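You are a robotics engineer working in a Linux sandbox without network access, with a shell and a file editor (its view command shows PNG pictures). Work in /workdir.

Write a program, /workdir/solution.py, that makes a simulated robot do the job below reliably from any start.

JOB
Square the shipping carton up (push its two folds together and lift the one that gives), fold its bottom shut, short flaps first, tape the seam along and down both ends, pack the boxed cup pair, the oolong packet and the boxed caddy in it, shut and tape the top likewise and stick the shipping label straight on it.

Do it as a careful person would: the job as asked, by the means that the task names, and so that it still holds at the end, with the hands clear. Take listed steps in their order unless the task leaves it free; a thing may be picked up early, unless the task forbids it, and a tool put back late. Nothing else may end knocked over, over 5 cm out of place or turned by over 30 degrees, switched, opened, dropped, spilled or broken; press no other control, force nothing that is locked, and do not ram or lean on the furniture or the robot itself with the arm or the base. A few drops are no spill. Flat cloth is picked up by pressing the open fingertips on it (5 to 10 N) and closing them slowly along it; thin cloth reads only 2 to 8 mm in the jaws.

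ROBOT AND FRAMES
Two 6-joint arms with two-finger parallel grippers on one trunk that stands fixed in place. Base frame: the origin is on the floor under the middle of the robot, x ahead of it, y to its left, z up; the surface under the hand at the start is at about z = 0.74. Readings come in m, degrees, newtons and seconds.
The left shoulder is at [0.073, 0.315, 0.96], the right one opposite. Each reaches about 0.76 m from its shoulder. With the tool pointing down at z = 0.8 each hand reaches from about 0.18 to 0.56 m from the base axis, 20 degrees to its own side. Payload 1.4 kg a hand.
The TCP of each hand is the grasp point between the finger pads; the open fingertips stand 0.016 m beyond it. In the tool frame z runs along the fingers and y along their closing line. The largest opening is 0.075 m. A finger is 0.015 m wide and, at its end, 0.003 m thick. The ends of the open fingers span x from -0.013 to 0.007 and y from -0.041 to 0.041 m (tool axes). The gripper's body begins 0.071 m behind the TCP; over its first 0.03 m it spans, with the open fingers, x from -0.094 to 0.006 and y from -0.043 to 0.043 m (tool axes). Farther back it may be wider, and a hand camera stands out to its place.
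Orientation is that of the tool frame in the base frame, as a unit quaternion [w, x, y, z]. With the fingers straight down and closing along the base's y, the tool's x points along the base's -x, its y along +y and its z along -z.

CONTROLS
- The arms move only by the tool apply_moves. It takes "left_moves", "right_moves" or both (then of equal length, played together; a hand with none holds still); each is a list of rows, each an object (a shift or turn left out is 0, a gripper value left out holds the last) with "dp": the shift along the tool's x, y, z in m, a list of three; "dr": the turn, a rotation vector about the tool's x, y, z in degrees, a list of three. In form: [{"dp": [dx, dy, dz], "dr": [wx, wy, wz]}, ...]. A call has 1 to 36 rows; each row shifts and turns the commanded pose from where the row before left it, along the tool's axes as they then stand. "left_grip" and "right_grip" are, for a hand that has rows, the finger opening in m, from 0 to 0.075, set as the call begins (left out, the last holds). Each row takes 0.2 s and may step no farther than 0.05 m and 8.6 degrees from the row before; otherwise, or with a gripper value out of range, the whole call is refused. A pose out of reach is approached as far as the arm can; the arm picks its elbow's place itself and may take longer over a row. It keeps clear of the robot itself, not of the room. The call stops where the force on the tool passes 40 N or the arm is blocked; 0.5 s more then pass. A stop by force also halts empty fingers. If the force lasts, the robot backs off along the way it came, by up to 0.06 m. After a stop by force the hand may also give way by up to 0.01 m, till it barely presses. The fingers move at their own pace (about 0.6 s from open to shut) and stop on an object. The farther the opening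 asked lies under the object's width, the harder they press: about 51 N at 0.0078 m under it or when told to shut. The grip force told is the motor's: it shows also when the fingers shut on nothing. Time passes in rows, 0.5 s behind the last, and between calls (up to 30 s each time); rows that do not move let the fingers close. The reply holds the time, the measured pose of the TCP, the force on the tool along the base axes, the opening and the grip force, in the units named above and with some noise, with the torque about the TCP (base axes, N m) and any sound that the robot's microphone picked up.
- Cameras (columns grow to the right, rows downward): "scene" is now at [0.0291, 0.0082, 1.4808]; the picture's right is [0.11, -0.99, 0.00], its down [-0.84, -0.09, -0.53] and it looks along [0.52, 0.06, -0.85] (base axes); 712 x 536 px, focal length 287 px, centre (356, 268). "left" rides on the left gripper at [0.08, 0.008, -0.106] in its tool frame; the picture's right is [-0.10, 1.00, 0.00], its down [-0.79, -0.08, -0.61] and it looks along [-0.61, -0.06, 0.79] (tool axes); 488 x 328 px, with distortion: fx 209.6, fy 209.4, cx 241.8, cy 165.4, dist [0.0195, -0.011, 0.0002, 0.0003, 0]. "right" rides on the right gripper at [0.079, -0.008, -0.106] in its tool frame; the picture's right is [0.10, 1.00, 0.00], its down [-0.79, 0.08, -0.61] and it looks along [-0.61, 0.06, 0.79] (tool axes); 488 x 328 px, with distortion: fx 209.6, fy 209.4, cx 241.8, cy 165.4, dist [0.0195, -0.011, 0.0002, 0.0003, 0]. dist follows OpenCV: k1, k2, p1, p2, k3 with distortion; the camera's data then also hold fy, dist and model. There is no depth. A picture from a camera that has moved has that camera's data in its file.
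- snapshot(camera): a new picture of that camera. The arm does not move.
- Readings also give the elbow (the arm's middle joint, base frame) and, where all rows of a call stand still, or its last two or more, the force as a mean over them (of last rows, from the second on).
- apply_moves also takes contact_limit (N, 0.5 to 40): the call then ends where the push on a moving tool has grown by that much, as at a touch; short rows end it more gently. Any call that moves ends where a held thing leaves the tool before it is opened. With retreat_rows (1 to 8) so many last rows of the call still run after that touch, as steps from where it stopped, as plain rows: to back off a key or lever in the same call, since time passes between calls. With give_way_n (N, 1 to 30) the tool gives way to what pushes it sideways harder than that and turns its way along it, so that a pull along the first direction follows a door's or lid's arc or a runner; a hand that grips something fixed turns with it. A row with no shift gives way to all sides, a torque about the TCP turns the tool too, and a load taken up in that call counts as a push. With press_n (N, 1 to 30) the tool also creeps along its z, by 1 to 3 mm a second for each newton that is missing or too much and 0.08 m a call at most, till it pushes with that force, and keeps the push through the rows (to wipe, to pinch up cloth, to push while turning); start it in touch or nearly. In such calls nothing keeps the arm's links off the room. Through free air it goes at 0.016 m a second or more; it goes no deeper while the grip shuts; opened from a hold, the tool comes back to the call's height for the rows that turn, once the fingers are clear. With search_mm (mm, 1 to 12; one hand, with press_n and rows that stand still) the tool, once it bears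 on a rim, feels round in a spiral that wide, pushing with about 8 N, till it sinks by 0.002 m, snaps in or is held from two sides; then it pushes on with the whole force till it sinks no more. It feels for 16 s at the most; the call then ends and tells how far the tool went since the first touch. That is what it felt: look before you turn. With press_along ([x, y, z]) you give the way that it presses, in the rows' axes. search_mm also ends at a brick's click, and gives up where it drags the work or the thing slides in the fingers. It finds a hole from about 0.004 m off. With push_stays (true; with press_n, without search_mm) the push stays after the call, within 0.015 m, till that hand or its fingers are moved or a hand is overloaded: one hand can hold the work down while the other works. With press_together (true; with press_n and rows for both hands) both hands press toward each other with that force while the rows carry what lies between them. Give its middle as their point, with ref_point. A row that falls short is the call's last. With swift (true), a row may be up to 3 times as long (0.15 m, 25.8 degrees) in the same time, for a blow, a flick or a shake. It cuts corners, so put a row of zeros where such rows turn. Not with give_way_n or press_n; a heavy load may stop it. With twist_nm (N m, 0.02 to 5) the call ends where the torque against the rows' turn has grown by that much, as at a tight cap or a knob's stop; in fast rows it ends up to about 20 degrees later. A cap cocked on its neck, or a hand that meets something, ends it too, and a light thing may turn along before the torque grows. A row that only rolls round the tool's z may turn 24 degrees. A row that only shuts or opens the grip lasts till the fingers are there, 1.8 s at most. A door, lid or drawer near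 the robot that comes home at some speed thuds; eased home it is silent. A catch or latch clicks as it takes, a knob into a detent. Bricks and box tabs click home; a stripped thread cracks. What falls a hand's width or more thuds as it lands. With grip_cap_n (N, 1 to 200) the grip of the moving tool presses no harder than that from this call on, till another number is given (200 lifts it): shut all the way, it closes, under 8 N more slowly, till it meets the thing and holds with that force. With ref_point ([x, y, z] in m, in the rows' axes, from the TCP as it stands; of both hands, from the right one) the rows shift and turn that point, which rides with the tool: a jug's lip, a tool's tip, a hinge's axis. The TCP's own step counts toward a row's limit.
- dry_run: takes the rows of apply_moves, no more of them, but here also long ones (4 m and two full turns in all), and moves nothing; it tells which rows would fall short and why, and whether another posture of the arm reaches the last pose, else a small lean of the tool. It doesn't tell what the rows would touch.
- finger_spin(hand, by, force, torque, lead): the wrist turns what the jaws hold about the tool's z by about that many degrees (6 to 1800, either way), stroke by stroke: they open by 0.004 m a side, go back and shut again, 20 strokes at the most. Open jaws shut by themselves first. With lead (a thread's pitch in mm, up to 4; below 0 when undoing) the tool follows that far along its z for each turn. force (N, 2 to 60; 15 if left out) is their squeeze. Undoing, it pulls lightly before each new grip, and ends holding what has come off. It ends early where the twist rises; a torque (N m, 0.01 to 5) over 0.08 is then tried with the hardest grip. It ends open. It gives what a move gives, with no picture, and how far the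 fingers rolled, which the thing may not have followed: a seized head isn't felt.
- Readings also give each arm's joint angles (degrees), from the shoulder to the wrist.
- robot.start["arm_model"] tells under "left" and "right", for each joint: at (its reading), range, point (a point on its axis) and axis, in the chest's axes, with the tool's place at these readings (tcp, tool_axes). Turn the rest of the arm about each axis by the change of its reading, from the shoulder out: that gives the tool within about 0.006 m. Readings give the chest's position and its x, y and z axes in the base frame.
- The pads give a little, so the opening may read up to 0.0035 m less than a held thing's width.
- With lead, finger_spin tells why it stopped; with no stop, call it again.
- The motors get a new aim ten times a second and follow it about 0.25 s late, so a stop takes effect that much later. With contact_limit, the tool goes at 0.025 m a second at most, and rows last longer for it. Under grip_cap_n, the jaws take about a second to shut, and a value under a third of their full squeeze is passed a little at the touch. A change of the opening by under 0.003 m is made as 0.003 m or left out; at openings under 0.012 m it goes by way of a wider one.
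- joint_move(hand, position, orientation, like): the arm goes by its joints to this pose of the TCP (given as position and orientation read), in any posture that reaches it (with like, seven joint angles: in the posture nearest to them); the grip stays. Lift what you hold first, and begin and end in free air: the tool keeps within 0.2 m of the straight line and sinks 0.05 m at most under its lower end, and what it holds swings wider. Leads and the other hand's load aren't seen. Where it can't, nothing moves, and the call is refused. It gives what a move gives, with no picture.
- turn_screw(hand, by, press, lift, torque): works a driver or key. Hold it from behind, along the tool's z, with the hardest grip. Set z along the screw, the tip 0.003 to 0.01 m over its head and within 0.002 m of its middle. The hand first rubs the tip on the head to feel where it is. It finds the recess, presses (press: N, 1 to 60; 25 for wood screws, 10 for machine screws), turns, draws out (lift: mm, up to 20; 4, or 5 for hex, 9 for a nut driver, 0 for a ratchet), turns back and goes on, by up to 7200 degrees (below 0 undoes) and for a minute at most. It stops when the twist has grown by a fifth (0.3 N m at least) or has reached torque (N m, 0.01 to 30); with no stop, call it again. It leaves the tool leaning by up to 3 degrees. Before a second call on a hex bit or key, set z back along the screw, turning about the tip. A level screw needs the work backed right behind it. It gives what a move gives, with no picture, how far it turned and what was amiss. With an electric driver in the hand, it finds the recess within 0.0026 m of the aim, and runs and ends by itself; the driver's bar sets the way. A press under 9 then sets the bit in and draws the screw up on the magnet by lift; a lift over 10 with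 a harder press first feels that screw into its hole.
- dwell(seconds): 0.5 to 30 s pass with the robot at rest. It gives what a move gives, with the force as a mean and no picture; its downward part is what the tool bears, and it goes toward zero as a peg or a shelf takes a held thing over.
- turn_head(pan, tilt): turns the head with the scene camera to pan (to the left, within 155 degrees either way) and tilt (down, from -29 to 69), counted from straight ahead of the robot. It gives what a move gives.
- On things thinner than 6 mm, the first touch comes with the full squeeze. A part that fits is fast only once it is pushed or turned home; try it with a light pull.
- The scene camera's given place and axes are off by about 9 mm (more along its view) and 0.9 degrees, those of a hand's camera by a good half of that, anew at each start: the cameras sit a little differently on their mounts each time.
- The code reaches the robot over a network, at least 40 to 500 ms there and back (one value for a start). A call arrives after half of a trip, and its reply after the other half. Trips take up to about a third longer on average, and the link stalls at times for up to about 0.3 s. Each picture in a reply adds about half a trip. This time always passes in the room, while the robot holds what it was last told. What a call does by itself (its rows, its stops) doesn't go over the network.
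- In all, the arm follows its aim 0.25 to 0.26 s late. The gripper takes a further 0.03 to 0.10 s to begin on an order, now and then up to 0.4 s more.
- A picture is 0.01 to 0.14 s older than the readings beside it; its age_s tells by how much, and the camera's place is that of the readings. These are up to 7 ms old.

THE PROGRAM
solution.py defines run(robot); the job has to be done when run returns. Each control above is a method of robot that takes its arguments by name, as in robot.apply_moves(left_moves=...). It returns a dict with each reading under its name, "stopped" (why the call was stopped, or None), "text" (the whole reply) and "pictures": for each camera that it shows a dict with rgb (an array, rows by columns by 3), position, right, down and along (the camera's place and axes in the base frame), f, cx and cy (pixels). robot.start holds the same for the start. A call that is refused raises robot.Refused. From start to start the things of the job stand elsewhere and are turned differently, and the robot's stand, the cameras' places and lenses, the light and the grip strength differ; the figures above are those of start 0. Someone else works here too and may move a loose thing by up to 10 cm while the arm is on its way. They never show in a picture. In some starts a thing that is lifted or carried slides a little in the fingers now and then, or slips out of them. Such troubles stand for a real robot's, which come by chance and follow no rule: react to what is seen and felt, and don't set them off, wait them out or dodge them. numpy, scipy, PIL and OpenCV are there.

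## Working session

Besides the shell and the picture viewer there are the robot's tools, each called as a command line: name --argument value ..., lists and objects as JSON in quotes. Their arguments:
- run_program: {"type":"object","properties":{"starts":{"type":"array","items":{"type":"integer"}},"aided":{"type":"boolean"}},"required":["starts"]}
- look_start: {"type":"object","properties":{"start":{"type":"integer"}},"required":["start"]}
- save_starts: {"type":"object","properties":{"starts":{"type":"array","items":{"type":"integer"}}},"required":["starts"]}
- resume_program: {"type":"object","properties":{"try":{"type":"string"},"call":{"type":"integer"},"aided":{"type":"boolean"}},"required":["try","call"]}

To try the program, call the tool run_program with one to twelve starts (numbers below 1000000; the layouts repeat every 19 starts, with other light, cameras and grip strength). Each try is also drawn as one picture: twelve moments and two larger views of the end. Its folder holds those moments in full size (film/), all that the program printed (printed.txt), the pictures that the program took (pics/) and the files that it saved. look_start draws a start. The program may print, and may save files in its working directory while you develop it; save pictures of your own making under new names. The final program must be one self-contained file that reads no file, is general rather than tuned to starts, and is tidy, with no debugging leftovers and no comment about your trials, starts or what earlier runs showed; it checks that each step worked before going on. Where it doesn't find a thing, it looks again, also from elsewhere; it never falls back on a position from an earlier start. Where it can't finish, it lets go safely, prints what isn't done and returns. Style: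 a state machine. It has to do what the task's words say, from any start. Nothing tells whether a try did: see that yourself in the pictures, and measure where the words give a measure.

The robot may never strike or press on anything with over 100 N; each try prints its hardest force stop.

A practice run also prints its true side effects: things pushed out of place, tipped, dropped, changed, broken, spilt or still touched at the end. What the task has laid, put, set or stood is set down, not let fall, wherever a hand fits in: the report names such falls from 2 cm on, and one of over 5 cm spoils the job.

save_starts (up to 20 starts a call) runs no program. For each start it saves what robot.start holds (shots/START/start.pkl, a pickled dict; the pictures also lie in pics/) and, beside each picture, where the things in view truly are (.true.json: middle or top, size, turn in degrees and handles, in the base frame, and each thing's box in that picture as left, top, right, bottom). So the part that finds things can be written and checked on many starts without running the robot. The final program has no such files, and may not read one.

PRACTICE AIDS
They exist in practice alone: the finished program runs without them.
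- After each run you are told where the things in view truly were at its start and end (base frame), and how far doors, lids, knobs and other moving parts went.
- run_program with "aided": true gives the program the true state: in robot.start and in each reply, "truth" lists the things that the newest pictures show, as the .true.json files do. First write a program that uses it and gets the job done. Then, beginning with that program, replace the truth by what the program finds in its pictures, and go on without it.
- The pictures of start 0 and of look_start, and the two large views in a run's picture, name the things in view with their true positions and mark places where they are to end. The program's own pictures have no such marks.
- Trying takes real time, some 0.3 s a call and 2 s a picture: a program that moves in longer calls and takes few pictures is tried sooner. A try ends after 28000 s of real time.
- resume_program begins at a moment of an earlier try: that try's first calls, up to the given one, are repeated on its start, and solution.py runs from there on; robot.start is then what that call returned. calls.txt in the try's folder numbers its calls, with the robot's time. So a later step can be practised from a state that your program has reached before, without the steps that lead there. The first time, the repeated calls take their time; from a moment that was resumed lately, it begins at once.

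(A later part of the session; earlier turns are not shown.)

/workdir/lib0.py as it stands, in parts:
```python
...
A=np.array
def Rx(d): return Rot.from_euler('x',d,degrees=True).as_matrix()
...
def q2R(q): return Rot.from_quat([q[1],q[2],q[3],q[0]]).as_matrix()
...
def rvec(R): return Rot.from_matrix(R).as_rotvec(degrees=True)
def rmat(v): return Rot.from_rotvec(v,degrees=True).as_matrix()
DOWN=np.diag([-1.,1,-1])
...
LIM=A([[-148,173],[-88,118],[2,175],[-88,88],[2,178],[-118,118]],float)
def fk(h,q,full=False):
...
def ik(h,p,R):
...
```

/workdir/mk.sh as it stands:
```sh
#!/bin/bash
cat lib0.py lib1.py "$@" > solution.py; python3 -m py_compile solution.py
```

```bash
cd /workdir; cat > t.py <<'EOF'
from lib0 import *
W,H=400,220
img=np.full((H*4,W*6//2*1+0,3),255,np.uint8); img=np.full((H*4,300*6,3),255,np.uint8)
row=0
for run in('007_start17','007_start2'):
    log=pickle.load(open(f'runs/{run}/log.pkl','rb'))
    for h in('left','right'):
        L=[l for l in log if l[0]==h and l[4] is not None]
        q0=A([l[1] for l in L]); qc=A([l[2] for l in L]); qm=A([l[3] for l in L])
        for j in range(6):
            x=np.clip(qc[:,j]-q0[:,j],-9,9); y=(qm-qc)[:,j]
            ox,oy=j*300+150,row*H+H//2
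            cv2.line(img,(ox-145,oy),(ox+145,oy),(200,200,200)); cv2.line(img,(ox,oy-100),(ox,oy+100),(200,200,200))
            for g in(-2,-1,1,2): cv2.line(img,(ox-145,oy-g*35),(ox+145,oy-g*35),(230,230,230))
            for a,b_ in zip(x,y): cv2.circle(img,(int(ox+a*15),int(oy-b_*35)),2,(200,0,0),-1)
        row+=1
        S=[(a[3]-b_[3]) for a,b_ in zip(log[1:],log[:-1]) if a[4] is None and a[0]==h]; print(np.abs(S).max(0))
cv2.imwrite('tmp/a.png',img)
EOF
python3 t.py
```

```text
[0. 0. 0. 0. 0. 0.]
[0. 0. 0. 0. 0. 0.]
[0. 0. 0. 0. 0. 0.]
[0. 0. 0. 0. 0. 0.]
```

View /workdir/tmp/a.png

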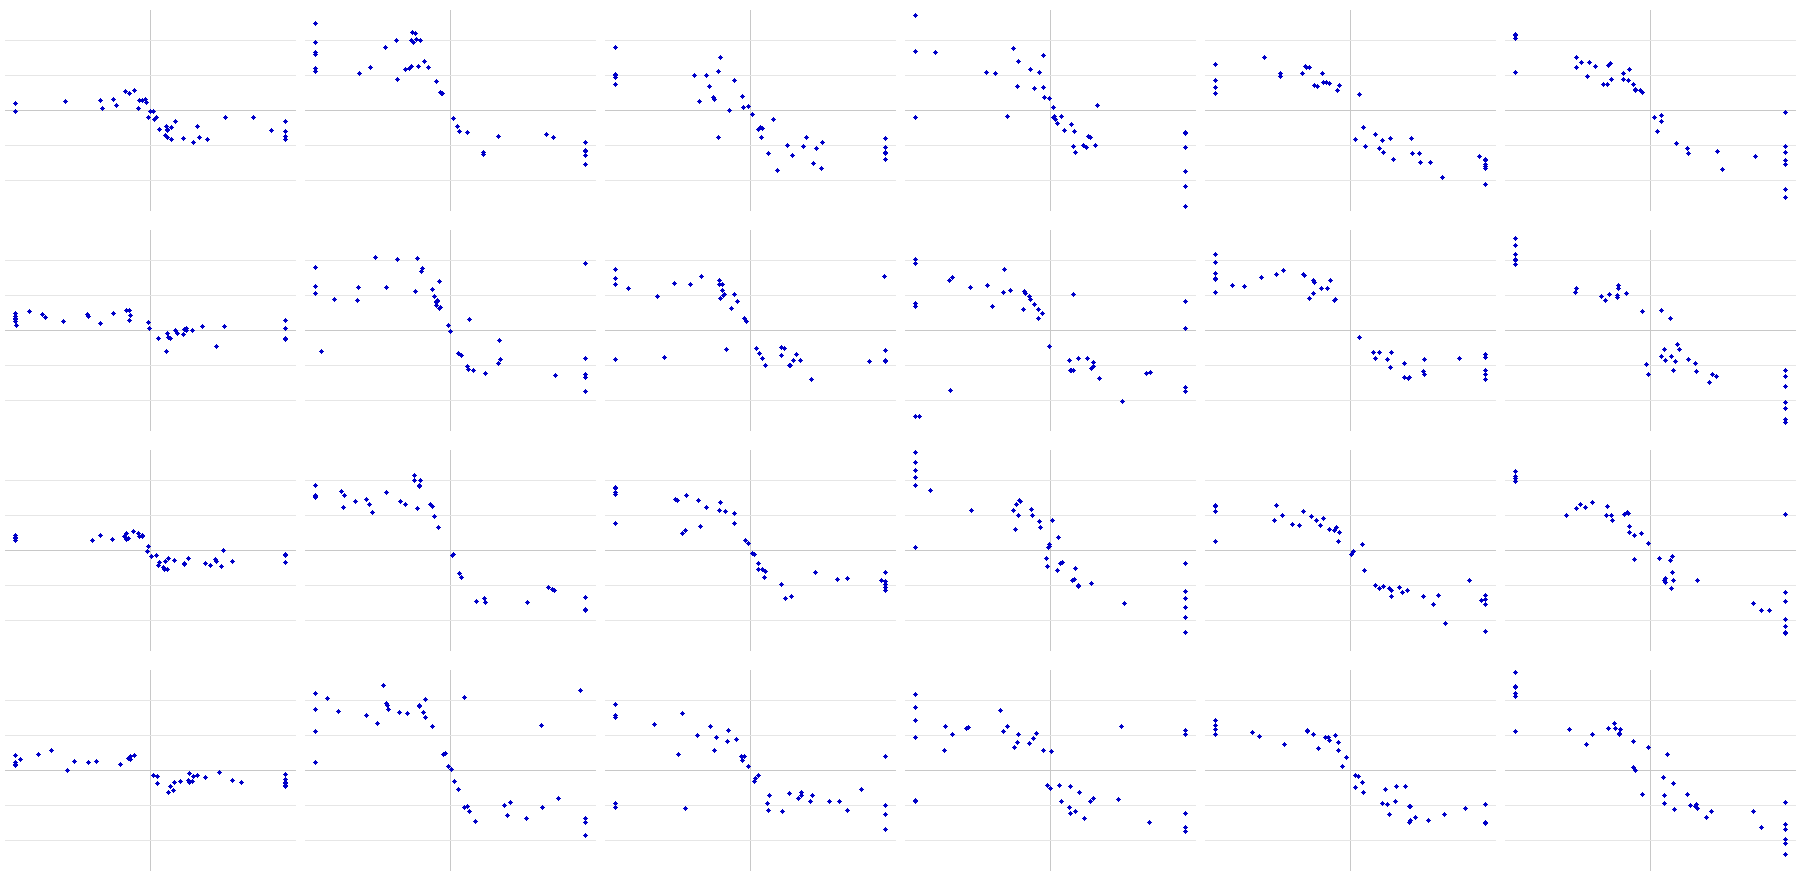

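```bash
cd /workdir; cat >> lib0.py <<'EOF'
def jac(h,q):
    """columns: m per degree, degrees per degree"""
    p,R=fk(h,q); J=np.zeros((6,6))
    for j in range(6):
        d=np.zeros(6); d[j]=.01; p2,R2=fk(h,q+d); J[:3,j]=(p2-p)/.01; J[3:,j]=rvec(R2@R.T)/.01
    return J
EOF
cat > t.py <<'EOF'
from lib0 import *
img=np.full((220*2,300*6,3),255,np.uint8)
row=0
for run in('007_start17',):
    log=pickle.load(open(f'runs/{run}/log.pkl','rb'))
    for h in('left','right'):
        L=[l for l in log if l[0]==h and l[4] is not None]
        e=A([l[2]-l[3] for l in L]); tau=[]
        for l in L:
            J=jac(h,l[3]); J[:3]*=180/np.pi; tau.append(J.T@np.r_[l[4][h+'_ft_force'],l[4][h+'_ft_torque']])
        tau=A(tau)
        for j in range(6):
            ox,oy=j*300+150,row*220+110
            cv2.line(img,(ox-145,oy),(ox+145,oy),(200,200,200)); cv2.line(img,(ox,oy-100),(ox,oy+100),(200,200,200))
            sc=100/np.abs(tau[:,j]).max()
            for a,b_ in zip(e[:,j],tau[:,j]): cv2.circle(img,(int(ox+a*50),int(oy-b_*sc)),2,(200,0,0),-1)
            print(h,j,'max tau %.2f'%(100/sc),'slope %.1f'%np.polyfit(np.radians(e[:,j]),tau[:,j],1)[0])
        row+=1
cv2.imwrite('tmp/a.png',img)
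EOF
python3 t.py
```

```text
left 0 max tau 0.75 slope -18.7
left 1 max tau 0.77 slope 10.4
left 2 max tau 1.38 slope -42.6
left 3 max tau 1.02 slope 7.9
left 4 max tau 0.30 slope -1.1
left 5 max tau 0.18 slope -0.5
right 0 max tau 0.72 slope -18.8
right 1 max tau 0.72 slope 3.4
right 2 max tau 1.41 slope -38.5
right 3 max tau 1.09 slope 4.1
right 4 max tau 0.19 slope -0.7
right 5 max tau 0.17 slope -0.9
```

View /workdir/tmp/a.png

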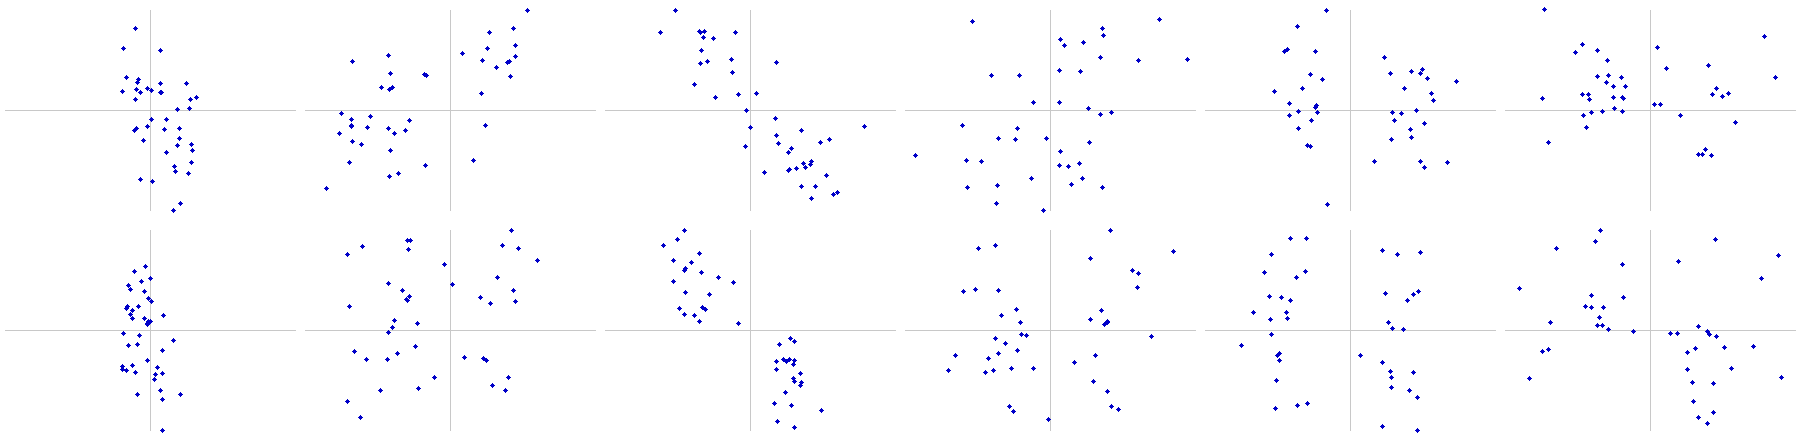

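```bash
cd /workdir; cat > lib1.py <<'EOF'
HANDS=('left','right')
_LOG=open('log.txt','w')
def log(*a): print(*a,file=_LOG,flush=True)
TIP=A([-.003,0,.016])
def tip(p,R,t=TIP): return (A(p,float)-R@t,R)
class Bot:
    def __init__(s,robot):
        s.r=robot; s.last=robot.start; s.truth={}; s.note(robot.start); s.quiet=False
        s.cmd={}; s.aim={}; s.lead={}; s.trim={}; s.band={}
        for h in HANDS:
            s.sync(h); s.trim[h]=np.zeros(6); s.band[h]=A([.35,1.3,.95,.9,.85,.85])
    def sync(s,h):
        s.cmd[h]=s.pose(h); s.aim[h]=s.pose(h); s.lead[h]=np.zeros(6)
    def note(s,r):
        s.last={**s.last,**r}
        for l in r['text'].split('\n'):
            if not l.startswith(('time','left_','right_','chest','head pan','left joints allow','right joints allow','pictures','taken','stops so')) and l.strip(): log('  >>',l)
        for t in r.get('truth',[]) or []: s.truth[t['name']]=t
        return r
    def pose(s,h):
        return A(s.last[h+'_position']),q2R(s.last[h+'_orientation'])
    def force(s,h): return A(s.last[h+'_ft_force'])
    def q(s,h): return np.delete(s.last[h+'_joint angles'],2)
    def interp(s,a,b,n):
        v=rvec(a[1].T@b[1])
        return [(a[0]+(b[0]-a[0])*k/n,a[1]@rmat(v*k/n)) for k in range(1,n+1)]
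    def nsteps(s,a,b,step,turn):
        return max(1,int(math.ceil(max(np.linalg.norm(b[0]-a[0])/step,np.linalg.norm(rvec(a[1].T@b[1]))/turn))))
    def play(s,paths,grip=None,**kw):
        out={h:[] for h in paths}; prev={h:s.cmd[h] for h in paths}; qs={h:ik(h,*s.aim[h])[0] for h in paths}; moved={}
        for k in range(len(next(iter(paths.values())))):
            nx={}
            for h,path in paths.items():
                q,m=ik(h,*path[k]); dq=q-qs[h]; qs[h]=q
                if m<0: log('  !! IK',h,k,q,m)
                s.lead[h]+=(np.sign(dq)-s.lead[h])*np.minimum(1,np.abs(dq)/.12)
                nx[h]=fk(h,np.clip(q+s.lead[h]*s.band[h]+s.trim[h],LIM[:,0]+.5,LIM[:,1]-.5))
            n=max(s.nsteps(prev[h],nx[h],.049,8.5) for h in paths)
            for h in paths: out[h]+=s.interp(prev[h],nx[h],n); prev[h]=nx[h]
        for h in paths: s.aim[h]=paths[h][-1]
        n=len(next(iter(out.values()))); size=int(math.ceil(n/math.ceil(n/36))); s.cut=False
        for i in range(0,n,size):
            args=dict(kw)
            for h,path in out.items():
                rows=[]; p0,R0=s.cmd[h]
                for p,R in path[i:i+size]:
                    rows.append({'dp':[float(x) for x in R0.T@(p-p0)],'dr':[float(x) for x in rvec(R0.T@R)]}); p0,R0=p,R
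                args[h+'_moves']=rows; s.cmd[h]=(p0,R0)
                if grip and h in grip: args[h+'_grip']=grip[h]
            r=s.note(s.r.apply_moves(**args))
            if r['stopped'] or 'out of reach' in r['text']:
                for h in paths: s.sync(h)
                s.cut=True
                break
        return r
    def go(s,step=.03,turn=6,grip=None,hold=1,kw={},learn=False,**way):
        way={h:(w if isinstance(w,list) else [w]) for h,w in way.items()}
        cur={h:s.aim[h] for h in way}; paths={h:[] for h in way}
        for k in range(max(len(w) for w in way.values())):
            tg={}
            for h,w in way.items():
                p,R=w[min(k,len(w)-1)]
                tg[h]=(cur[h][0] if p is None else A(p,float),cur[h][1] if R is None else R)
            n=max(s.nsteps(cur[h],tg[h],step,turn) for h in way)
            for h in way: paths[h]+=s.interp(cur[h],tg[h],n); cur[h]=tg[h]
        for h in way: paths[h]+=[cur[h]]*hold
        r=s.play(paths,grip,**kw)
        for h in way:
            if not s.quiet: s.show(h)
            if learn and not s.cut: s.learn(h)
        return r
    def learn(s,h,gain=.5):
        e=np.clip(ik(h,*s.aim[h])[0]-ik(h,*s.pose(h))[0],-3,3)
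        s.trim[h]+=gain*e*np.abs(s.lead[h])
    def settle(s,*hs):
        for h in hs:
            e=ik(h,*s.aim[h])[0]-ik(h,*s.pose(h))[0]
            big=np.abs(e)>A([.15,.35,.2,.3,.3,.3])
            same=e*s.lead[h]>0
            s.trim[h]+=np.where(big,np.where(same,1,.5)*e,0); s.lead[h]=np.where(big,np.sign(e),s.lead[h])
        s.go(**{h:(None,None) for h in hs})
    def show(s,h):
        p,R=s.pose(h); c=s.aim[h]
        log('t%.1f'%s.last['time'],h[0],p,'e',np.round((p-c[0])*1000).astype(int),np.round(rvec(R@c[1].T),1),'F',s.force(h),'w',s.last[h+'_width'])
    def rel(s,h,d): return (s.aim[h][0]+d,None)
    def snap(s,cam,name=None):
        r=s.note(s.r.snapshot(camera=cam)); pic=r['pictures'][cam]
        if name:
            cv2.imwrite(name+'.png',pic['rgb'][:,:,::-1]); pickle.dump(r,open(name+'.pkl','wb'))
        return pic
    def dump(s,key='carton'):
        for n,t in s.truth.items():
            if key in n: log('   ',n,{k:v for k,v in t.items() if k not in('name','box','moves','shut_open')})
    def carton(s,name=None,cams=('scene',)):
        s.truth={}
        for c in cams: s.snap(c,name and name+'_'+c[0])
        t=s.truth; o=''
        if 'shipping carton' in t: c=t['shipping carton']; o+='front c %s yaw %s tilt %s |'%(c['centre'],c['yaw'],c['tilt'])
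        if 'shipping carton inside' in t: c=t['shipping carton inside']; o+='in %s %s |'%(c['top'],c['yaw'])
        for n in sorted(t):
            if n.startswith('shipping carton ') and 'now' in t[n]: o+=' %s=%d'%(''.join(w[0] for w in n.split()[2:]),t[n]['now'])
        log('   CARTON',name,o)
    def end(s):
        n=s.r.turn_head(pan=150,tilt=-29)
EOF
cat > e4.py <<'EOF'
def run(robot):
    b=Bot(robot)
    RL=Rx(-25)@DOWN; RR=Rx(15)@DOWN
    L=tip([.385,.195,.78],RL); Rr=tip([.385,-.185,.78],RR)
    b.go(left=[([.385,.25,.9],RL),L],right=[([.385,-.21,.9],RR),Rr],grip={'left':0,'right':0})
    b.settle('left','right')
    b.go(step=.005,left=b.rel('left',[0,0,-.036]),right=b.rel('right',[0,0,-.036]))
    b.settle('left','right')
    b.carton('a',('scene','left','right'))
    for i in range(4):
        b.go(step=.005,left=b.rel('left',[0,-.008,0]),right=b.rel('right',[0,.008,0]))
    b.carton('b',('scene','left','right'))
    for i in range(4):
        b.go(step=.005,right=b.rel('right',[0,.002,.012])); b.carton()
    b.carton('c',('scene','left','right'))
    b.end()
EOF
./mk.sh e4.py
```

```text
(no output)
```

run_program --starts '[17]' --aided true

```text
start 17: the program ran to its end; ended at 22 s after 26 calls; force stops 0; side effects: pc carton is still touched; pc carton right is still touched; pc carton left is still touched; picture: runs/008_start17/film.png
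truly, at the start (base frame, m): shipping carton middle [0.385, 0.075, 0.742], turned -90.0 degrees; boxed cup pair middle [0.258, 0.332, 0.759], turned 117.0 degrees; shipping carton inside top [0.343, 0.075, 0.813], turned -90.0 degrees; oolong packet middle [0.493, 0.249, 0.757], turned 159.0 degrees; boxed caddy middle [0.468, 0.356, 0.76], turned -118.0 degrees; shipping label middle [0.578, -0.335, 0.815], turned -90.0 degrees; shipping carton back bottom flap middle [0.301, -0.065, 0.751], turned to 0.0 degrees (shut 90.0, open 0.0); shipping carton front bottom flap middle [0.301, 0.075, 0.742], turned to 0.0 degrees (shut 90.0, open 0.0); shipping carton back wall middle [0.385, -0.065, 0.751], turned to 178.0 degrees (shut 90.0, open 0.0); shipping carton left bottom flap middle [0.305, 0.105, 0.748], turned to 0.0 degrees (shut 90.0, open 0.0); shipping carton left wall middle [0.385, 0.105, 0.748], turned to 2.0 degrees (shut 90.0, open 0.0); shipping carton left top flap middle [0.465, 0.105, 0.748], turned to 0.0 degrees (shut 90.0, open 0.0); shipping carton back top flap middle [0.469, -0.065, 0.751], turned to 0.0 degrees (shut 90.0, open 0.0); shipping carton front top flap middle [0.469, 0.075, 0.742], turned to 0.0 degrees (shut 90.0, open 0.0); millstone lid middle [0.295, 0.51, 0.752], turned 90.0 degrees; millstone bowl middle [0.425, 0.524, 0.771], turned -30.0 degrees
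truly, at the end (base frame, m): shipping carton middle [0.384, 0.075, 0.755], turned -91.0 degrees; oolong packet middle [0.493, 0.249, 0.757], turned 159.0 degrees; boxed caddy middle [0.468, 0.356, 0.76], turned -118.0 degrees; shipping label middle [0.578, -0.335, 0.815], turned -90.0 degrees; shipping carton left wall middle [0.385, 0.106, 0.757], turned to 2.0 degrees (shut 90.0, open 0.0); shipping carton right wall middle [0.381, -0.093, 0.779], turned to 2.0 degrees (shut 90.0, open 0.0); shipping carton back wall middle [0.381, -0.062, 0.782], turned to 178.0 degrees (shut 90.0, open 0.0); shipping carton left bottom flap middle [0.305, 0.108, 0.757], turned to 0.0 degrees (shut 90.0, open 0.0); shipping carton right bottom flap middle [0.301, -0.091, 0.779], turned to -0.0 degrees (shut 90.0, open 0.0); shipping carton left top flap middle [0.465, 0.104, 0.757], turned to 0.0 degrees (shut 90.0, open 0.0); red tape gun middle [0.379, -0.29, 0.769], turned 0.0 degrees; shipping carton front bottom flap middle [0.3, 0.077, 0.755], turned to 0.0 degrees (shut 90.0, open 0.0); shipping carton back top flap middle [0.465, -0.064, 0.782], turned to 0.0 degrees (shut 90.0, open 0.0); shipping carton back bottom flap middle [0.297, -0.06, 0.782], turned to 0.0 degrees (shut 90.0, open 0.0); shipping carton front top flap middle [0.468, 0.074, 0.755], turned to 0.0 degrees (shut 90.0, open 0.0); carton leaflet middle [0.625, 0.055, 0.886], turned -90.0 degrees
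truly, parts that move: shipping carton back bottom flap turns from 90 (shut) to 0 (open) degrees: 0 at the start, 0 to 0 on the way, 0 at the end; shipping carton front bottom flap turns from 90 (shut) to 0 (open) degrees: 0 at the start, 0 to 0 on the way, 0 at the end; shipping carton back wall turns from 90 (shut) to 0 (open) degrees: 178 at the start, 178 to 178 on the way, 178 at the end; shipping carton left bottom flap turns from 90 (shut) to 0 (open) degrees: 0 at the start, 0 to 0 on the way, 0 at the end; shipping carton left wall turns from 90 (shut) to 0 (open) degrees: 2 at the start, 2 to 2 on the way, 2 at the end; shipping carton left top flap turns from 90 (shut) to 0 (open) degrees: 0 at the start, 0 to 0 on the way, 0 at the end; shipping carton back top flap turns from 90 (shut) to 0 (open) degrees: 0 at the start, 0 to 0 on the way, 0 at the end; shipping carton front top flap turns from 90 (shut) to 0 (open) degrees: 0 at the start, 0 to 0 on the way, 0 at the end
```

```bash
cd /workdir; cat > last.sh <<'EOF'
#!/bin/bash
ls -d runs/* | tail -1
EOF
chmod +x last.sh; cat $(./last.sh)/log.txt
```

```text
t3.2 l [0.3781 0.2021 0.792 ] e [-4  0 -3] [-0.1  1.  -0.1] F [0.6 0.6 0.7] w 0.0
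t3.2 r [ 0.3797 -0.1917  0.791 ] e [-2 -3 -4] [-0.9  0.8 -0.1] F [ 1.  -0.7  0.9] w 0.0
t4.1 l [0.3823 0.2016 0.7922] e [ 0  0 -2] [-0.1  0.1  0.1] F [ 2.4  1.6 -1.1] w 0.0
t4.1 r [ 0.3811 -0.1888  0.7941] e [-1  0 -1] [ 0.3  0.2 -0.1] F [ 2.6  0.6 -1.8] w 0.0
t6.5 l [0.3823 0.2011 0.7589] e [ 0 -1  0] [-0.2 -0.1  0.2] F [0.8 0.8 1.3] w 0.0
t6.5 r [ 0.3811 -0.1881  0.7606] e [-1  1  1] [ 0.5  0.1 -0.2] F [ 1.1 -0.7  1.5] w 0.0
t7.5 l [0.3826 0.201  0.7587] e [ 1 -1  0] [-0.2 -0.2  0.3] F [0.5 0.9 1.1] w 0.0
t7.5 r [ 0.3834 -0.1885  0.7601] e [1 1 1] [ 0.2 -0.4 -0.2] F [-2.2  1.2  0. ] w 0.0
   CARTON a front c [0.385, 0.075, 0.742] yaw -90.0 tilt 0 |in [0.343, 0.075, 0.813] -90.0 | bbf=0 btf=0 bw=178 fbf=0 ftf=0 lbf=0 ltf=0 lw=2 rbf=0 rw=2
t8.9 l [0.3822 0.1947 0.7588] e [0 1 0] [-0.2 -0.3  0.1] F [ 0.6 -0.1  1.4] w 0.0
t8.9 r [ 0.3845 -0.1806  0.7613] e [3 1 2] [ 0.2 -0.7 -0.1] F [-3.2 -0.9 -0.1] w 0.0
t10.1 l [0.3824 0.1854 0.7588] e [0 0 0] [ 0.  -0.2  0.2] F [-0.9  1.   1.4] w 0.0
t10.1 r [ 0.3845 -0.1728  0.7619] e [3 0 2] [ 0.2 -0.6 -0.2] F [-3.3 -1.3  0.9] w 0.0
t11.3 l [0.3816 0.1811 0.7574] e [ 0  3 -1] [ 0.4 -0.1  0.2] F [-1.6  1.1  1.6] w 0.0
t11.3 r [ 0.3841 -0.1676  0.7612] e [ 2 -2  2] [-0.4 -0.7 -0.1] F [-2.6 -1.7 -0.1] w 0.0
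t12.5 l [0.3821 0.1798 0.757 ] e [ 0 10 -2] [1.5 0.2 0.4] F [-3.1  4.1  3.9] w 0.0
t12.5 r [ 0.3848 -0.1665  0.7601] e [ 3 -9  1] [-1.9 -1.  -0.1] F [-2.5 -4.   2. ] w 0.0
   CARTON b front c [0.385, 0.076, 0.742] yaw -90.0 tilt 0 |in [0.343, 0.076, 0.813] -90.0 | bbf=0 btf=0 bw=178 fbf=0 lbf=0 ltf=0 lw=2 rbf=0 rw=2
t14.2 r [ 0.3801 -0.1669  0.7676] e [ -2 -12  -4] [-2.6  0.4 -0.2] F [ 0.8 -3.5 -2.5] w 0.0
   CARTON None front c [0.384, 0.075, 0.744] yaw -91.0 tilt 1 |in [0.342, 0.077, 0.815] -91.0 | bbf=0 btf=0 bw=178 fbf=0 lbf=0 ltf=0 lw=2 rbf=0 rw=2
t15.6 r [ 0.38   -0.1662  0.7794] e [ -2 -13  -4] [-3.   0.4 -0.2] F [-0.9 -3.  -2.5] w 0.0
   CARTON None front c [0.384, 0.075, 0.747] yaw -91.0 tilt 3 |in [0.342, 0.08, 0.819] -91.0 | bbf=0 btf=0 bw=178 fbf=0 lbf=0 ltf=0 lw=2 rbf=0 rw=2
t17.1 r [ 0.3798 -0.1651  0.7915] e [ -2 -14  -4] [-3.2  0.5 -0.2] F [ 0.5 -3.8 -2.8] w 0.0
   CARTON None front c [0.384, 0.075, 0.751] yaw -91.0 tilt 5 |in [0.342, 0.082, 0.822] -91.0 | bbf=0 btf=0 bw=178 fbf=0 lbf=0 ltf=0 lw=2 rbf=0 rw=2
t18.5 r [ 0.3803 -0.1637  0.8045] e [ -2 -15  -3] [-3.2  0.4 -0.2] F [ 0.4 -3.5 -1.6] w 0.0
   CARTON None front c [0.384, 0.076, 0.755] yaw -91.0 tilt 7 |in [0.342, 0.086, 0.826] -91.0 | bbf=0 btf=0 bw=178 fbf=0 lbf=0 ltf=0 lw=2 rbf=0 rw=2
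   CARTON c front c [0.384, 0.076, 0.755] yaw -91.0 tilt 7 |in [0.342, 0.086, 0.826] -91.0 | bbf=0 btf=0 bw=178 fbf=0 lbf=0 ltf=0 lw=2 rbf=0 rw=2
```

```bash
cd /workdir; cat -n runs/008_start17/calls.txt | head -15 | tr '\n' ' '; cat > e6.py <<'EOF'
def run(robot):
    b=Bot(robot)
    for h in HANDS: b.lead[h][:]=0
    for i in range(10):
        b.go(step=.005,left=b.rel('left',[0,-.006,.001]),right=b.rel('right',[0,.006,.002])); b.carton()
        if b.cut: break
    b.carton('c',('scene','left','right'))
EOF
./mk.sh e6.py
```

```text
     1	1 3.2 s apply_moves      2	2 4.1 s apply_moves      3	3 6.5 s apply_moves      4	4 7.5 s apply_moves      5	5 7.5 s snapshot      6	6 7.7 s snapshot      7	7 7.8 s snapshot      8	8 8.9 s apply_moves      9	9 10.1 s apply_moves     10	10 11.3 s apply_moves     11	11 12.5 s apply_moves     12	12 12.5 s snapshot     13	13 12.6 s snapshot     14	14 12.7 s snapshot     15	15 14.2 s apply_moves 
```

resume_program --try "008_start17" --call 10 --aided true

```text
start 17: the program ran to its end; ended at 24 s after 23 calls; force stops 0; side effects: pc carton is still touched; pc carton left is still touched; pc carton back is still touched; picture: runs/009_start17/film.png
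truly, at the start (base frame, m): shipping carton middle [0.385, 0.075, 0.742], turned -90.0 degrees; boxed cup pair middle [0.258, 0.332, 0.759], turned 117.0 degrees; shipping carton inside top [0.343, 0.075, 0.813], turned -90.0 degrees; oolong packet middle [0.493, 0.249, 0.757], turned 159.0 degrees; boxed caddy middle [0.468, 0.356, 0.76], turned -118.0 degrees; shipping label middle [0.578, -0.335, 0.815], turned -90.0 degrees; shipping carton back bottom flap middle [0.301, -0.065, 0.751], turned to 0.0 degrees (shut 90.0, open 0.0); shipping carton front bottom flap middle [0.301, 0.075, 0.742], turned to 0.0 degrees (shut 90.0, open 0.0); shipping carton back wall middle [0.385, -0.065, 0.751], turned to 178.0 degrees (shut 90.0, open 0.0); shipping carton left bottom flap middle [0.305, 0.105, 0.748], turned to 0.0 degrees (shut 90.0, open 0.0); shipping carton left wall middle [0.385, 0.105, 0.748], turned to 2.0 degrees (shut 90.0, open 0.0); shipping carton left top flap middle [0.465, 0.105, 0.748], turned to 0.0 degrees (shut 90.0, open 0.0); shipping carton back top flap middle [0.469, -0.065, 0.751], turned to 0.0 degrees (shut 90.0, open 0.0); shipping carton front top flap middle [0.469, 0.075, 0.742], turned to 0.0 degrees (shut 90.0, open 0.0); millstone lid middle [0.295, 0.51, 0.752], turned 90.0 degrees; millstone bowl middle [0.425, 0.524, 0.771], turned -30.0 degrees
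truly, at the end (base frame, m): shipping carton middle [0.383, 0.073, 0.742], turned -92.0 degrees; boxed cup pair middle [0.258, 0.332, 0.759], turned 117.0 degrees; shipping carton inside top [0.341, 0.075, 0.814], turned -92.0 degrees; oolong packet middle [0.493, 0.249, 0.757], turned 159.0 degrees; boxed caddy middle [0.468, 0.356, 0.76], turned -118.0 degrees; shipping label middle [0.578, -0.335, 0.815], turned -90.0 degrees; shipping carton left wall middle [0.384, 0.103, 0.748], turned to 2.0 degrees (shut 90.0, open 0.0); shipping carton back wall middle [0.378, -0.067, 0.751], turned to 178.0 degrees (shut 90.0, open 0.0); shipping carton left bottom flap middle [0.304, 0.106, 0.748], turned to 0.0 degrees (shut 90.0, open 0.0); shipping carton left top flap middle [0.464, 0.101, 0.748], turned to 0.0 degrees (shut 90.0, open 0.0); shipping carton right bottom flap middle [0.297, -0.094, 0.745], turned to -0.0 degrees (shut 90.0, open 0.0); red tape gun middle [0.379, -0.29, 0.769], turned 0.0 degrees; shipping carton back top flap middle [0.462, -0.069, 0.751], turned to 0.0 degrees (shut 90.0, open 0.0); shipping carton front bottom flap middle [0.299, 0.076, 0.742], turned to 0.0 degrees (shut 90.0, open 0.0); shipping carton back bottom flap middle [0.294, -0.064, 0.751], turned to 0.0 degrees (shut 90.0, open 0.0); shipping carton front top flap middle [0.467, 0.07, 0.742], turned to 0.0 degrees (shut 90.0, open 0.0)
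truly, parts that move: shipping carton back bottom flap turns from 90 (shut) to 0 (open) degrees: 0 at the start, 0 to 0 on the way, 0 at the end; shipping carton front bottom flap turns from 90 (shut) to 0 (open) degrees: 0 at the start, 0 to 0 on the way, 0 at the end; shipping carton back wall turns from 90 (shut) to 0 (open) degrees: 178 at the start, 178 to 178 on the way, 178 at the end; shipping carton left bottom flap turns from 90 (shut) to 0 (open) degrees: 0 at the start, 0 to 0 on the way, 0 at the end; shipping carton left wall turns from 90 (shut) to 0 (open) degrees: 2 at the start, 2 to 2 on the way, 2 at the end; shipping carton left top flap turns from 90 (shut) to 0 (open) degrees: 0 at the start, 0 to 0 on the way, 0 at the end; shipping carton back top flap turns from 90 (shut) to 0 (open) degrees: 0 at the start, 0 to 0 on the way, 0 at the end; shipping carton front top flap turns from 90 (shut) to 0 (open) degrees: 0 at the start, 0 to 0 on the way, 0 at the end
```

```bash
cd /workdir; cat $(./last.sh)/log.txt
```

```text
t12.5 l [0.3822 0.1799 0.7574] e [ 1  5 -1] [1.3 0.3 0.4] F [-2.4  5.6  3.2] w 0.0
t12.5 r [ 0.3911 -0.1663  0.7633] e [ 7 -5  0] [-1.8 -0.9 -0.7] F [-1.2 -3.3  1. ] w 0.0
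   CARTON None front c [0.385, 0.076, 0.742] yaw -90.0 tilt 0 |in [0.343, 0.076, 0.813] -90.0 | bbf=0 btf=0 bw=178 fbf=0 ftf=0 lbf=0 ltf=0 lw=2
t13.9 l [0.3826 0.1788 0.7577] e [ 1 10 -2] [2.4 0.5 0.5] F [-2.7  5.7  3.8] w 0.0
t13.9 r [ 0.3917 -0.1659  0.7649] e [  7 -10   0] [-3.1 -0.9 -0.7] F [-2.4 -4.7 -0.7] w 0.0
   CARTON None front c [0.386, 0.075, 0.742] yaw -90.0 tilt 0 |in [0.344, 0.076, 0.814] -90.0 | bbf=0 btf=0 bw=178 fbf=0 ftf=0 lbf=0 ltf=0 lw=2
t15.2 l [0.3829 0.1778 0.7582] e [ 1 15 -2] [3.3 0.5 0.5] F [-1.1  6.5  4.7] w 0.0
t15.2 r [ 0.3914 -0.1654  0.765 ] e [  7 -16  -2] [-4.4 -1.2 -0.5] F [-2.2 -5.1 -0.3] w 0.0
   CARTON None front c [0.386, 0.075, 0.742] yaw -90.0 tilt 0 |in [0.344, 0.076, 0.814] -90.0 | bbf=0 btf=0 bw=178 fbf=0 ftf=0 lbf=0 ltf=0 lw=2
t16.5 l [0.3829 0.1773 0.7581] e [ 1 20 -4] [4.3 0.5 0.6] F [-1.8  7.9  5.2] w 0.0
t16.5 r [ 0.3914 -0.1647  0.7658] e [  7 -21  -3] [-5.5 -1.2 -0.5] F [-2.  -6.3 -1.4] w 0.0
   CARTON None front c [0.386, 0.075, 0.742] yaw -90.0 tilt 0 |in [0.344, 0.076, 0.814] -90.0 | bbf=0 btf=0 bw=178 fbf=0 ftf=0 lbf=0 ltf=0 lw=2
t17.7 l [0.383  0.1764 0.7585] e [ 2 25 -4] [5.5 0.4 0.7] F [-2.2  9.4  5.7] w 0.0
t17.7 r [ 0.3911 -0.1642  0.767 ] e [  7 -27  -4] [-6.6 -1.1 -0.5] F [-2.5 -8.5 -0.3] w 0.0
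   CARTON None front c [0.386, 0.075, 0.743] yaw -90.0 tilt 1 |in [0.344, 0.076, 0.814] -90.0 | bbf=0 btf=0 bw=178 fbf=0 ftf=0 lbf=0 ltf=0 lw=2
t19.0 l [0.3829 0.1754 0.7583] e [ 1 30 -5] [6.9 0.5 1. ] F [-1.6 10.5  6.8] w 0.0
t19.0 r [ 0.3908 -0.1638  0.7684] e [  7 -32  -5] [-7.7 -1.1 -0.5] F [-1.9 -9.6 -1.1] w 0.0
   CARTON None front c [0.386, 0.075, 0.743] yaw -90.0 tilt 1 |in [0.344, 0.076, 0.815] -90.0 | bbf=0 btf=0 bw=178 fbf=0 ftf=0 lbf=0 ltf=0 lw=2
t20.2 l [0.3831 0.1744 0.7583] e [ 2 35 -6] [8.  0.6 1.2] F [-1.7 11.7  6.8] w 0.0
t20.2 r [ 0.3896 -0.1633  0.77  ] e [  5 -38  -5] [-8.9 -0.7 -0.8] F [ -1.5 -10.8   0.6] w 0.0
   CARTON None front c [0.385, 0.075, 0.743] yaw -90.0 tilt 1 |in [0.343, 0.076, 0.815] -90.0 | bbf=0 btf=0 bw=178 fbf=0 ftf=0 lbf=0 ltf=0 lw=2
t21.5 l [0.383  0.1734 0.7584] e [ 2 40 -7] [8.8 0.5 1.4] F [-1.5 13.6  7.4] w 0.0
t21.5 r [ 0.3882 -0.1631  0.7692] e [  4 -44  -8] [-10.2  -0.5  -0.7] F [ -2.5 -12.1  -0.2] w 0.0
   CARTON None front c [0.385, 0.074, 0.743] yaw -91.0 tilt 1 |in [0.343, 0.076, 0.815] -91.0 | bbf=0 btf=0 bw=178 fbf=0 ftf=0 lbf=0 ltf=0 lw=2
t22.8 l [0.3827 0.1722 0.7586] e [ 1 45 -8] [10.2  0.5  1.3] F [-1.4 13.9  6.7] w 0.0
t22.8 r [ 0.3852 -0.163   0.7663] e [  1 -50 -13] [-11.6   0.3  -0.8] F [ -2.5 -13.    0.2] w 0.0
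   CARTON None front c [0.384, 0.074, 0.742] yaw -91.0 tilt 0 |in [0.342, 0.075, 0.814] -91.0 | bbf=0 btf=0 bw=178 fbf=0 ftf=0 lbf=0 ltf=0 lw=2
t24.0 l [0.3828 0.1711 0.7583] e [ 1 50 -9] [11.2  0.3  1. ] F [-3.1 14.9  6.8] w 0.0
t24.0 r [ 0.3816 -0.1631  0.7653] e [ -3 -56 -16] [-12.9   1.2  -0.7] F [ -2.7 -13.6   1. ] w 0.0
   CARTON None front c [0.383, 0.073, 0.742] yaw -92.0 tilt 0 |in [0.341, 0.075, 0.814] -92.0 | bbf=0 btf=0 bw=178 fbf=0 ftf=0 lbf=0 ltf=0 lw=2
   CARTON c front c [0.383, 0.073, 0.742] yaw -92.0 tilt 0 |in [0.341, 0.075, 0.814] -92.0 | bbf=0 btf=0 bw=178 fbf=0 ftf=0 lbf=0 ltf=0 lw=2 rbf=0
```

```bash
cd /workdir; python3 - <<'EOF'
s=open('lib1.py').read()
s=s.replace("class Bot:","KP=A([80,80,80,10,10,10.])\nclass Bot:")
s=s.replace("s.band={}\n","s.band={}; s.push={}; s.at={h:TIP for h in HANDS}\n")
s=s.replace("s.lead[h]=np.zeros(6)\n","s.lead[h]=np.zeros(6); s.push[h]=np.zeros(3)\n",1)
s=s.replace("def play(s,paths,grip=None,**kw):","def play(s,paths,grip=None,push={},hold=0,**kw):")
s=s.replace("""        for k in range(len(next(iter(paths.values())))):
""","""        N=len(next(iter(paths.values())))
        for k in range(N):
""")
s=s.replace("""                nx[h]=fk(h,np.clip(q+s.lead[h]*s.band[h]+s.trim[h],""","""                F=s.push[h]+(A(push.get(h,s.push[h]))-s.push[h])*min(1,(k+1)/max(1,N-hold)); ff=0
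                if F.any():
                    J=jac(h,q); J[:3]*=180/np.pi; ff=np.degrees(J.T@np.r_[F,np.cross(path[k][1]@s.at[h],F)]/KP)
                nx[h]=fk(h,np.clip(q+ff+s.lead[h]*s.band[h]+s.trim[h],""")
s=s.replace("for h in paths: s.aim[h]=paths[h][-1]","for h in paths: s.aim[h]=paths[h][-1]; s.push[h]=A(push.get(h,s.push[h]),float)")
s=s.replace("kw={},learn=False,**way","kw={},learn=False,push={},rows=1,**way").replace("r=s.play(paths,grip,**kw)","r=s.play(paths,grip,push,hold,**kw)")
s=s.replace("n=max(s.nsteps(cur[h],tg[h],step,turn) for h in way)","n=max(rows,*[s.nsteps(cur[h],tg[h],step,turn) for h in way])")
s=s.replace("    def end(s):\n        n=s.r.turn_head(pan=150,tilt=-29)\n","")
open('lib1.py','w').write(s)
EOF
cat > e7.py <<'EOF'
def run(robot):
    b=Bot(robot)
    c=b.truth['shipping carton']; X,Y,_=c['centre']
    RL=Rx(-0)@DOWN; RR=Rx(20)@DOWN
    TR=A([-.003,-.0375,.016]); b.at['right']=TR
    L=tip([X,Y+.115,.78],RL); Rr=tip([X,Y-.255,.78],RR,TR)
    b.go(left=[([X,Y+.13,.9],RL),L],right=[([X,Y-.24,.9],RR),Rr],grip={'left':0,'right':.075})
    b.settle('left','right')
    b.go(step=.005,left=b.rel('left',[0,0,-.038]),right=b.rel('right',[0,0,-.036]))
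    b.settle('left','right')
    b.go(step=.005,left=b.rel('left',[0,-.01,0]),right=b.rel('right',[0,.012,0]))
    b.go(rows=3,left=(None,None),right=(None,None),push={'left':[0,-5,0],'right':[0,5,0]})
    b.carton('a',('scene','left','right'))
    b.go(step=.005,right=b.rel('right',[0,0,.015])); b.carton()
    for F in (9,13,17,21,25,29):
        b.go(rows=3,left=(None,None),right=(None,None),push={'left':[0,-F,-.05*F],'right':[0,F,0]}); b.carton()
        if b.cut or b.truth['shipping carton left wall']['now']>10: break
    b.carton('c',('scene','left','right'))
EOF
./mk.sh e7.py
```

```text
(no output)
```

run_program --starts '[2]' --aided true

```text
start 2: the program ran to its end; ended at 22 s after 26 calls; force stops 0; side effects: pc carton right is still touched; pc carton left is still touched; picture: runs/010_start2/film.png
truly, at the start (base frame, m): shipping carton middle [0.451, 0.109, 0.742], turned -90.0 degrees; boxed cup pair middle [0.312, 0.384, 0.759], turned -35.0 degrees; shipping carton inside top [0.408, 0.109, 0.813], turned -90.0 degrees; oolong packet middle [0.453, 0.318, 0.757], turned 132.0 degrees; boxed caddy middle [0.554, 0.417, 0.76], turned -129.0 degrees; shipping label middle [0.628, -0.335, 0.815], turned -90.0 degrees; shipping carton back bottom flap middle [0.366, -0.03, 0.751], turned to 0.0 degrees (shut 90.0, open 0.0); millstone lid middle [0.345, 0.51, 0.752], turned 90.0 degrees; shipping carton back wall middle [0.45, -0.031, 0.751], turned to 178.0 degrees (shut 90.0, open 0.0); shipping carton front bottom flap middle [0.367, 0.109, 0.742], turned to 0.0 degrees (shut 90.0, open 0.0); millstone bowl middle [0.475, 0.524, 0.771], turned -30.0 degrees; shipping carton left bottom flap middle [0.371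, 0.14, 0.748], turned to 0.0 degrees (shut 90.0, open 0.0); shipping carton left wall middle [0.451, 0.139, 0.748], turned to 2.0 degrees (shut 90.0, open 0.0); infuser basket middle [0.335, 0.6, 0.758], turned 90.0 degrees; shipping carton back top flap middle [0.534, -0.031, 0.751], turned to 0.0 degrees (shut 90.0, open 0.0); shipping carton left top flap middle [0.531, 0.139, 0.748], turned to 0.0 degrees (shut 90.0, open 0.0)
truly, at the end (base frame, m): shipping carton middle [0.45, 0.107, 0.744], turned -91.0 degrees; boxed cup pair middle [0.312, 0.384, 0.759], turned -35.0 degrees; shipping carton inside top [0.408, 0.109, 0.816], turned -91.0 degrees; oolong packet middle [0.453, 0.318, 0.757], turned 132.0 degrees; boxed caddy middle [0.554, 0.417, 0.76], turned -129.0 degrees; shipping label middle [0.628, -0.335, 0.815], turned -90.0 degrees; shipping carton right wall middle [0.448, -0.063, 0.752], turned to 2.0 degrees (shut 90.0, open 0.0); shipping carton left wall middle [0.45, 0.137, 0.75], turned to 2.0 degrees (shut 90.0, open 0.0); shipping carton back wall middle [0.449, -0.033, 0.757], turned to 178.0 degrees (shut 90.0, open 0.0); shipping carton right bottom flap middle [0.368, -0.062, 0.752], turned to -0.0 degrees (shut 90.0, open 0.0); shipping carton right top flap middle [0.528, -0.064, 0.752], turned to -0.0 degrees (shut 90.0, open 0.0); shipping carton left bottom flap middle [0.371, 0.138, 0.75], turned to 0.0 degrees (shut 90.0, open 0.0); shipping carton left top flap middle [0.53, 0.136, 0.75], turned to 0.0 degrees (shut 90.0, open 0.0); shipping carton back bottom flap middle [0.365, -0.032, 0.757], turned to 0.0 degrees (shut 90.0, open 0.0); shipping carton back top flap middle [0.533, -0.034, 0.757], turned to 0.0 degrees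 (shut 90.0, open 0.0); shipping carton front bottom flap middle [0.366, 0.108, 0.744], turned to 0.0 degrees (shut 90.0, open 0.0)
truly, parts that move: shipping carton back bottom flap turns from 90 (shut) to 0 (open) degrees: 0 at the start, 0 to 0 on the way, 0 at the end; shipping carton back wall turns from 90 (shut) to 0 (open) degrees: 178 at the start, 178 to 178 on the way, 178 at the end; shipping carton front bottom flap turns from 90 (shut) to 0 (open) degrees: 0 at the start, 0 to 0 on the way, 0 at the end; shipping carton left bottom flap turns from 90 (shut) to 0 (open) degrees: 0 at the start, 0 to 0 on the way, 0 at the end; shipping carton left wall turns from 90 (shut) to 0 (open) degrees: 2 at the start, 2 to 2 on the way, 2 at the end; shipping carton back top flap turns from 90 (shut) to 0 (open) degrees: 0 at the start, 0 to 0 on the way, 0 at the end; shipping carton left top flap turns from 90 (shut) to 0 (open) degrees: 0 at the start, 0 to 0 on the way, 0 at the end; shipping carton front top flap turns from 90 (shut) to 0 (open) degrees: 0 at the start, 0 to 0 on the way, 0 at the end
```

```bash
cd /workdir; cat $(./last.sh)/log.txt | tail -n +5
```

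```text
t6.3 l [0.4491 0.2261 0.7596] e [1 2 2] [ 0.5 -0.5  0.5] F [0.3 0.1 0.4] w 0.0
t6.3 r [ 0.4488 -0.1136  0.7741] e [1 3 2] [ 0.7 -0.2 -0.2] F [0.1 0.1 1.1] w 0.0749
t7.3 l [0.4495 0.2237 0.7573] e [ 2  0 -1] [-0.5 -0.1  0. ] F [-3.6  0.2  0.5] w 0.0
t7.3 r [ 0.4471 -0.1158  0.7729] e [-1  0  1] [ 0.   0.2 -0.3] F [-1.1 -0.3  1.5] w 0.0749
t8.7 l [0.4471 0.213  0.7571] e [-1 -1 -1] [-0.5  0.2 -0.1] F [-4.3  0.7  0.3] w 0.0
t8.7 r [ 0.448  -0.1044  0.7732] e [0 0 1] [-0.3  0.  -0.2] F [-3.5 -1.5  0.6] w 0.0749
t10.2 l [0.4483 0.2045 0.7584] e [  0 -10   0] [-1.7  0.  -0.2] F [-3.4  4.4  0.1] w 0.0
t10.2 r [ 0.4473 -0.0999  0.7744] e [-1  4  3] [ 0.2  0.1 -0.1] F [-4.8 -5.7  0.9] w 0.0749
   CARTON a front c [0.451, 0.107, 0.742] yaw -90.0 tilt 0 |in [0.408, 0.107, 0.814] -90.0 | bbf=0 btf=0 bw=178 fbf=0 ftf=0 lbf=0 ltf=0 lw=2 rbf=0 rtf=0 rw=2
t12.1 r [ 0.4472 -0.1001  0.7821] e [-1  4 -5] [ 0.   0.4 -0.1] F [ 0.7 -3.7 -1.9] w 0.0749
   CARTON None front c [0.45, 0.107, 0.744] yaw -90.0 tilt 1 |in [0.408, 0.108, 0.815] -90.0 | bbf=0 btf=0 bw=178 fbf=0 ftf=0 lbf=0 ltf=0 lw=2 rbf=0 rtf=0 rw=2
t13.6 l [0.4486 0.2026 0.7584] e [  1 -11   0] [-1.9  0.  -0.2] F [-2.2  9.1 -0.2] w 0.0
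t13.6 r [ 0.447  -0.0986  0.7833] e [-1  6 -4] [ 0.3  0.4 -0.1] F [ 1.  -7.7 -2. ] w 0.0749
   CARTON None front c [0.45, 0.107, 0.744] yaw -90.0 tilt 1 |in [0.408, 0.109, 0.816] -90.0 | bbf=0 btf=0 bw=178 fbf=0 ftf=0 lbf=0 ltf=0 lw=2 rbf=0 rtf=0 rw=2
t15.0 l [0.4486 0.2013 0.7583] e [  1 -13   0] [-2.2  0.  -0.3] F [-4.  12.8 -0.1] w 0.0
t15.0 r [ 0.447  -0.0972  0.7847] e [-1  7 -2] [0.5 0.5 0.1] F [  0.7 -12.2  -1.7] w 0.0749
   CARTON None front c [0.45, 0.107, 0.744] yaw -90.0 tilt 1 |in [0.408, 0.109, 0.816] -90.0 | bbf=0 btf=0 bw=178 fbf=0 ftf=0 lbf=0 ltf=0 lw=2 rbf=0 rtf=0 rw=2
t16.5 l [0.4485 0.1998 0.7584] e [  1 -14   0] [-2.4  0.1 -0.3] F [-3.3 17.2  0.9] w 0.0
t16.5 r [ 0.4464 -0.0961  0.7854] e [-2  8 -1] [0.7 0.4 0.2] F [  0.8 -14.7  -2.2] w 0.0752
   CARTON None front c [0.45, 0.107, 0.744] yaw -90.0 tilt 1 |in [0.408, 0.109, 0.816] -90.0 | bbf=0 btf=0 bw=178 fbf=0 lbf=0 ltf=0 lw=2 rbf=0 rtf=0 rw=2
t18.0 l [0.4485 0.1986 0.7583] e [  1 -15   0] [-2.6  0.  -0.5] F [-2.  20.2  1.7] w 0.0
t18.0 r [ 0.4462 -0.0947  0.7857] e [-2 10 -1] [1.  0.4 0.3] F [  0.3 -18.4  -1.8] w 0.0752
   CARTON None front c [0.45, 0.107, 0.744] yaw -90.0 tilt 1 |in [0.408, 0.109, 0.816] -90.0 | bbf=0 btf=0 bw=178 fbf=0 lbf=0 ltf=0 lw=2 rbf=0 rtf=0 rw=2
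t19.5 l [0.4487 0.1969 0.7588] e [  1 -17   1] [-2.9  0.  -0.5] F [-1.6 22.5  2.9] w 0.0
t19.5 r [ 0.4459 -0.0934  0.7867] e [-2 11  0] [1.2 0.4 0.3] F [  0.1 -22.5  -2.7] w 0.0752
   CARTON None front c [0.45, 0.107, 0.744] yaw -91.0 tilt 2 |in [0.408, 0.109, 0.816] -91.0 | bbf=0 btf=0 bw=178 fbf=0 lbf=0 ltf=0 lw=2 rbf=0 rtf=0 rw=2
  >> stopped in row 4 (right hand): the arm was blocked (hand on something outside); the commanded pose is now the measured one
t21.4 l [0.4492 0.2038 0.7583] e [0 0 0] [0. 0. 0.] F [-0.1  2.3  1.6] w 0.0
t21.4 r [ 0.4462 -0.0992  0.7845] e [0 0 0] [0. 0. 0.] F [ 0.6 -1.4 -0.7] w 0.0749
   CARTON None front c [0.45, 0.107, 0.744] yaw -91.0 tilt 2 |in [0.408, 0.109, 0.816] -91.0 | bbf=0 btf=0 bw=178 fbf=0 lbf=0 ltf=0 lw=2 rbf=0 rtf=0 rw=2
   CARTON c front c [0.45, 0.107, 0.744] yaw -91.0 tilt 2 |in [0.408, 0.109, 0.816] -91.0 | bbf=0 btf=0 bw=178 fbf=0 lbf=0 ltf=0 lw=2 rbf=0 rtf=0 rw=2
```

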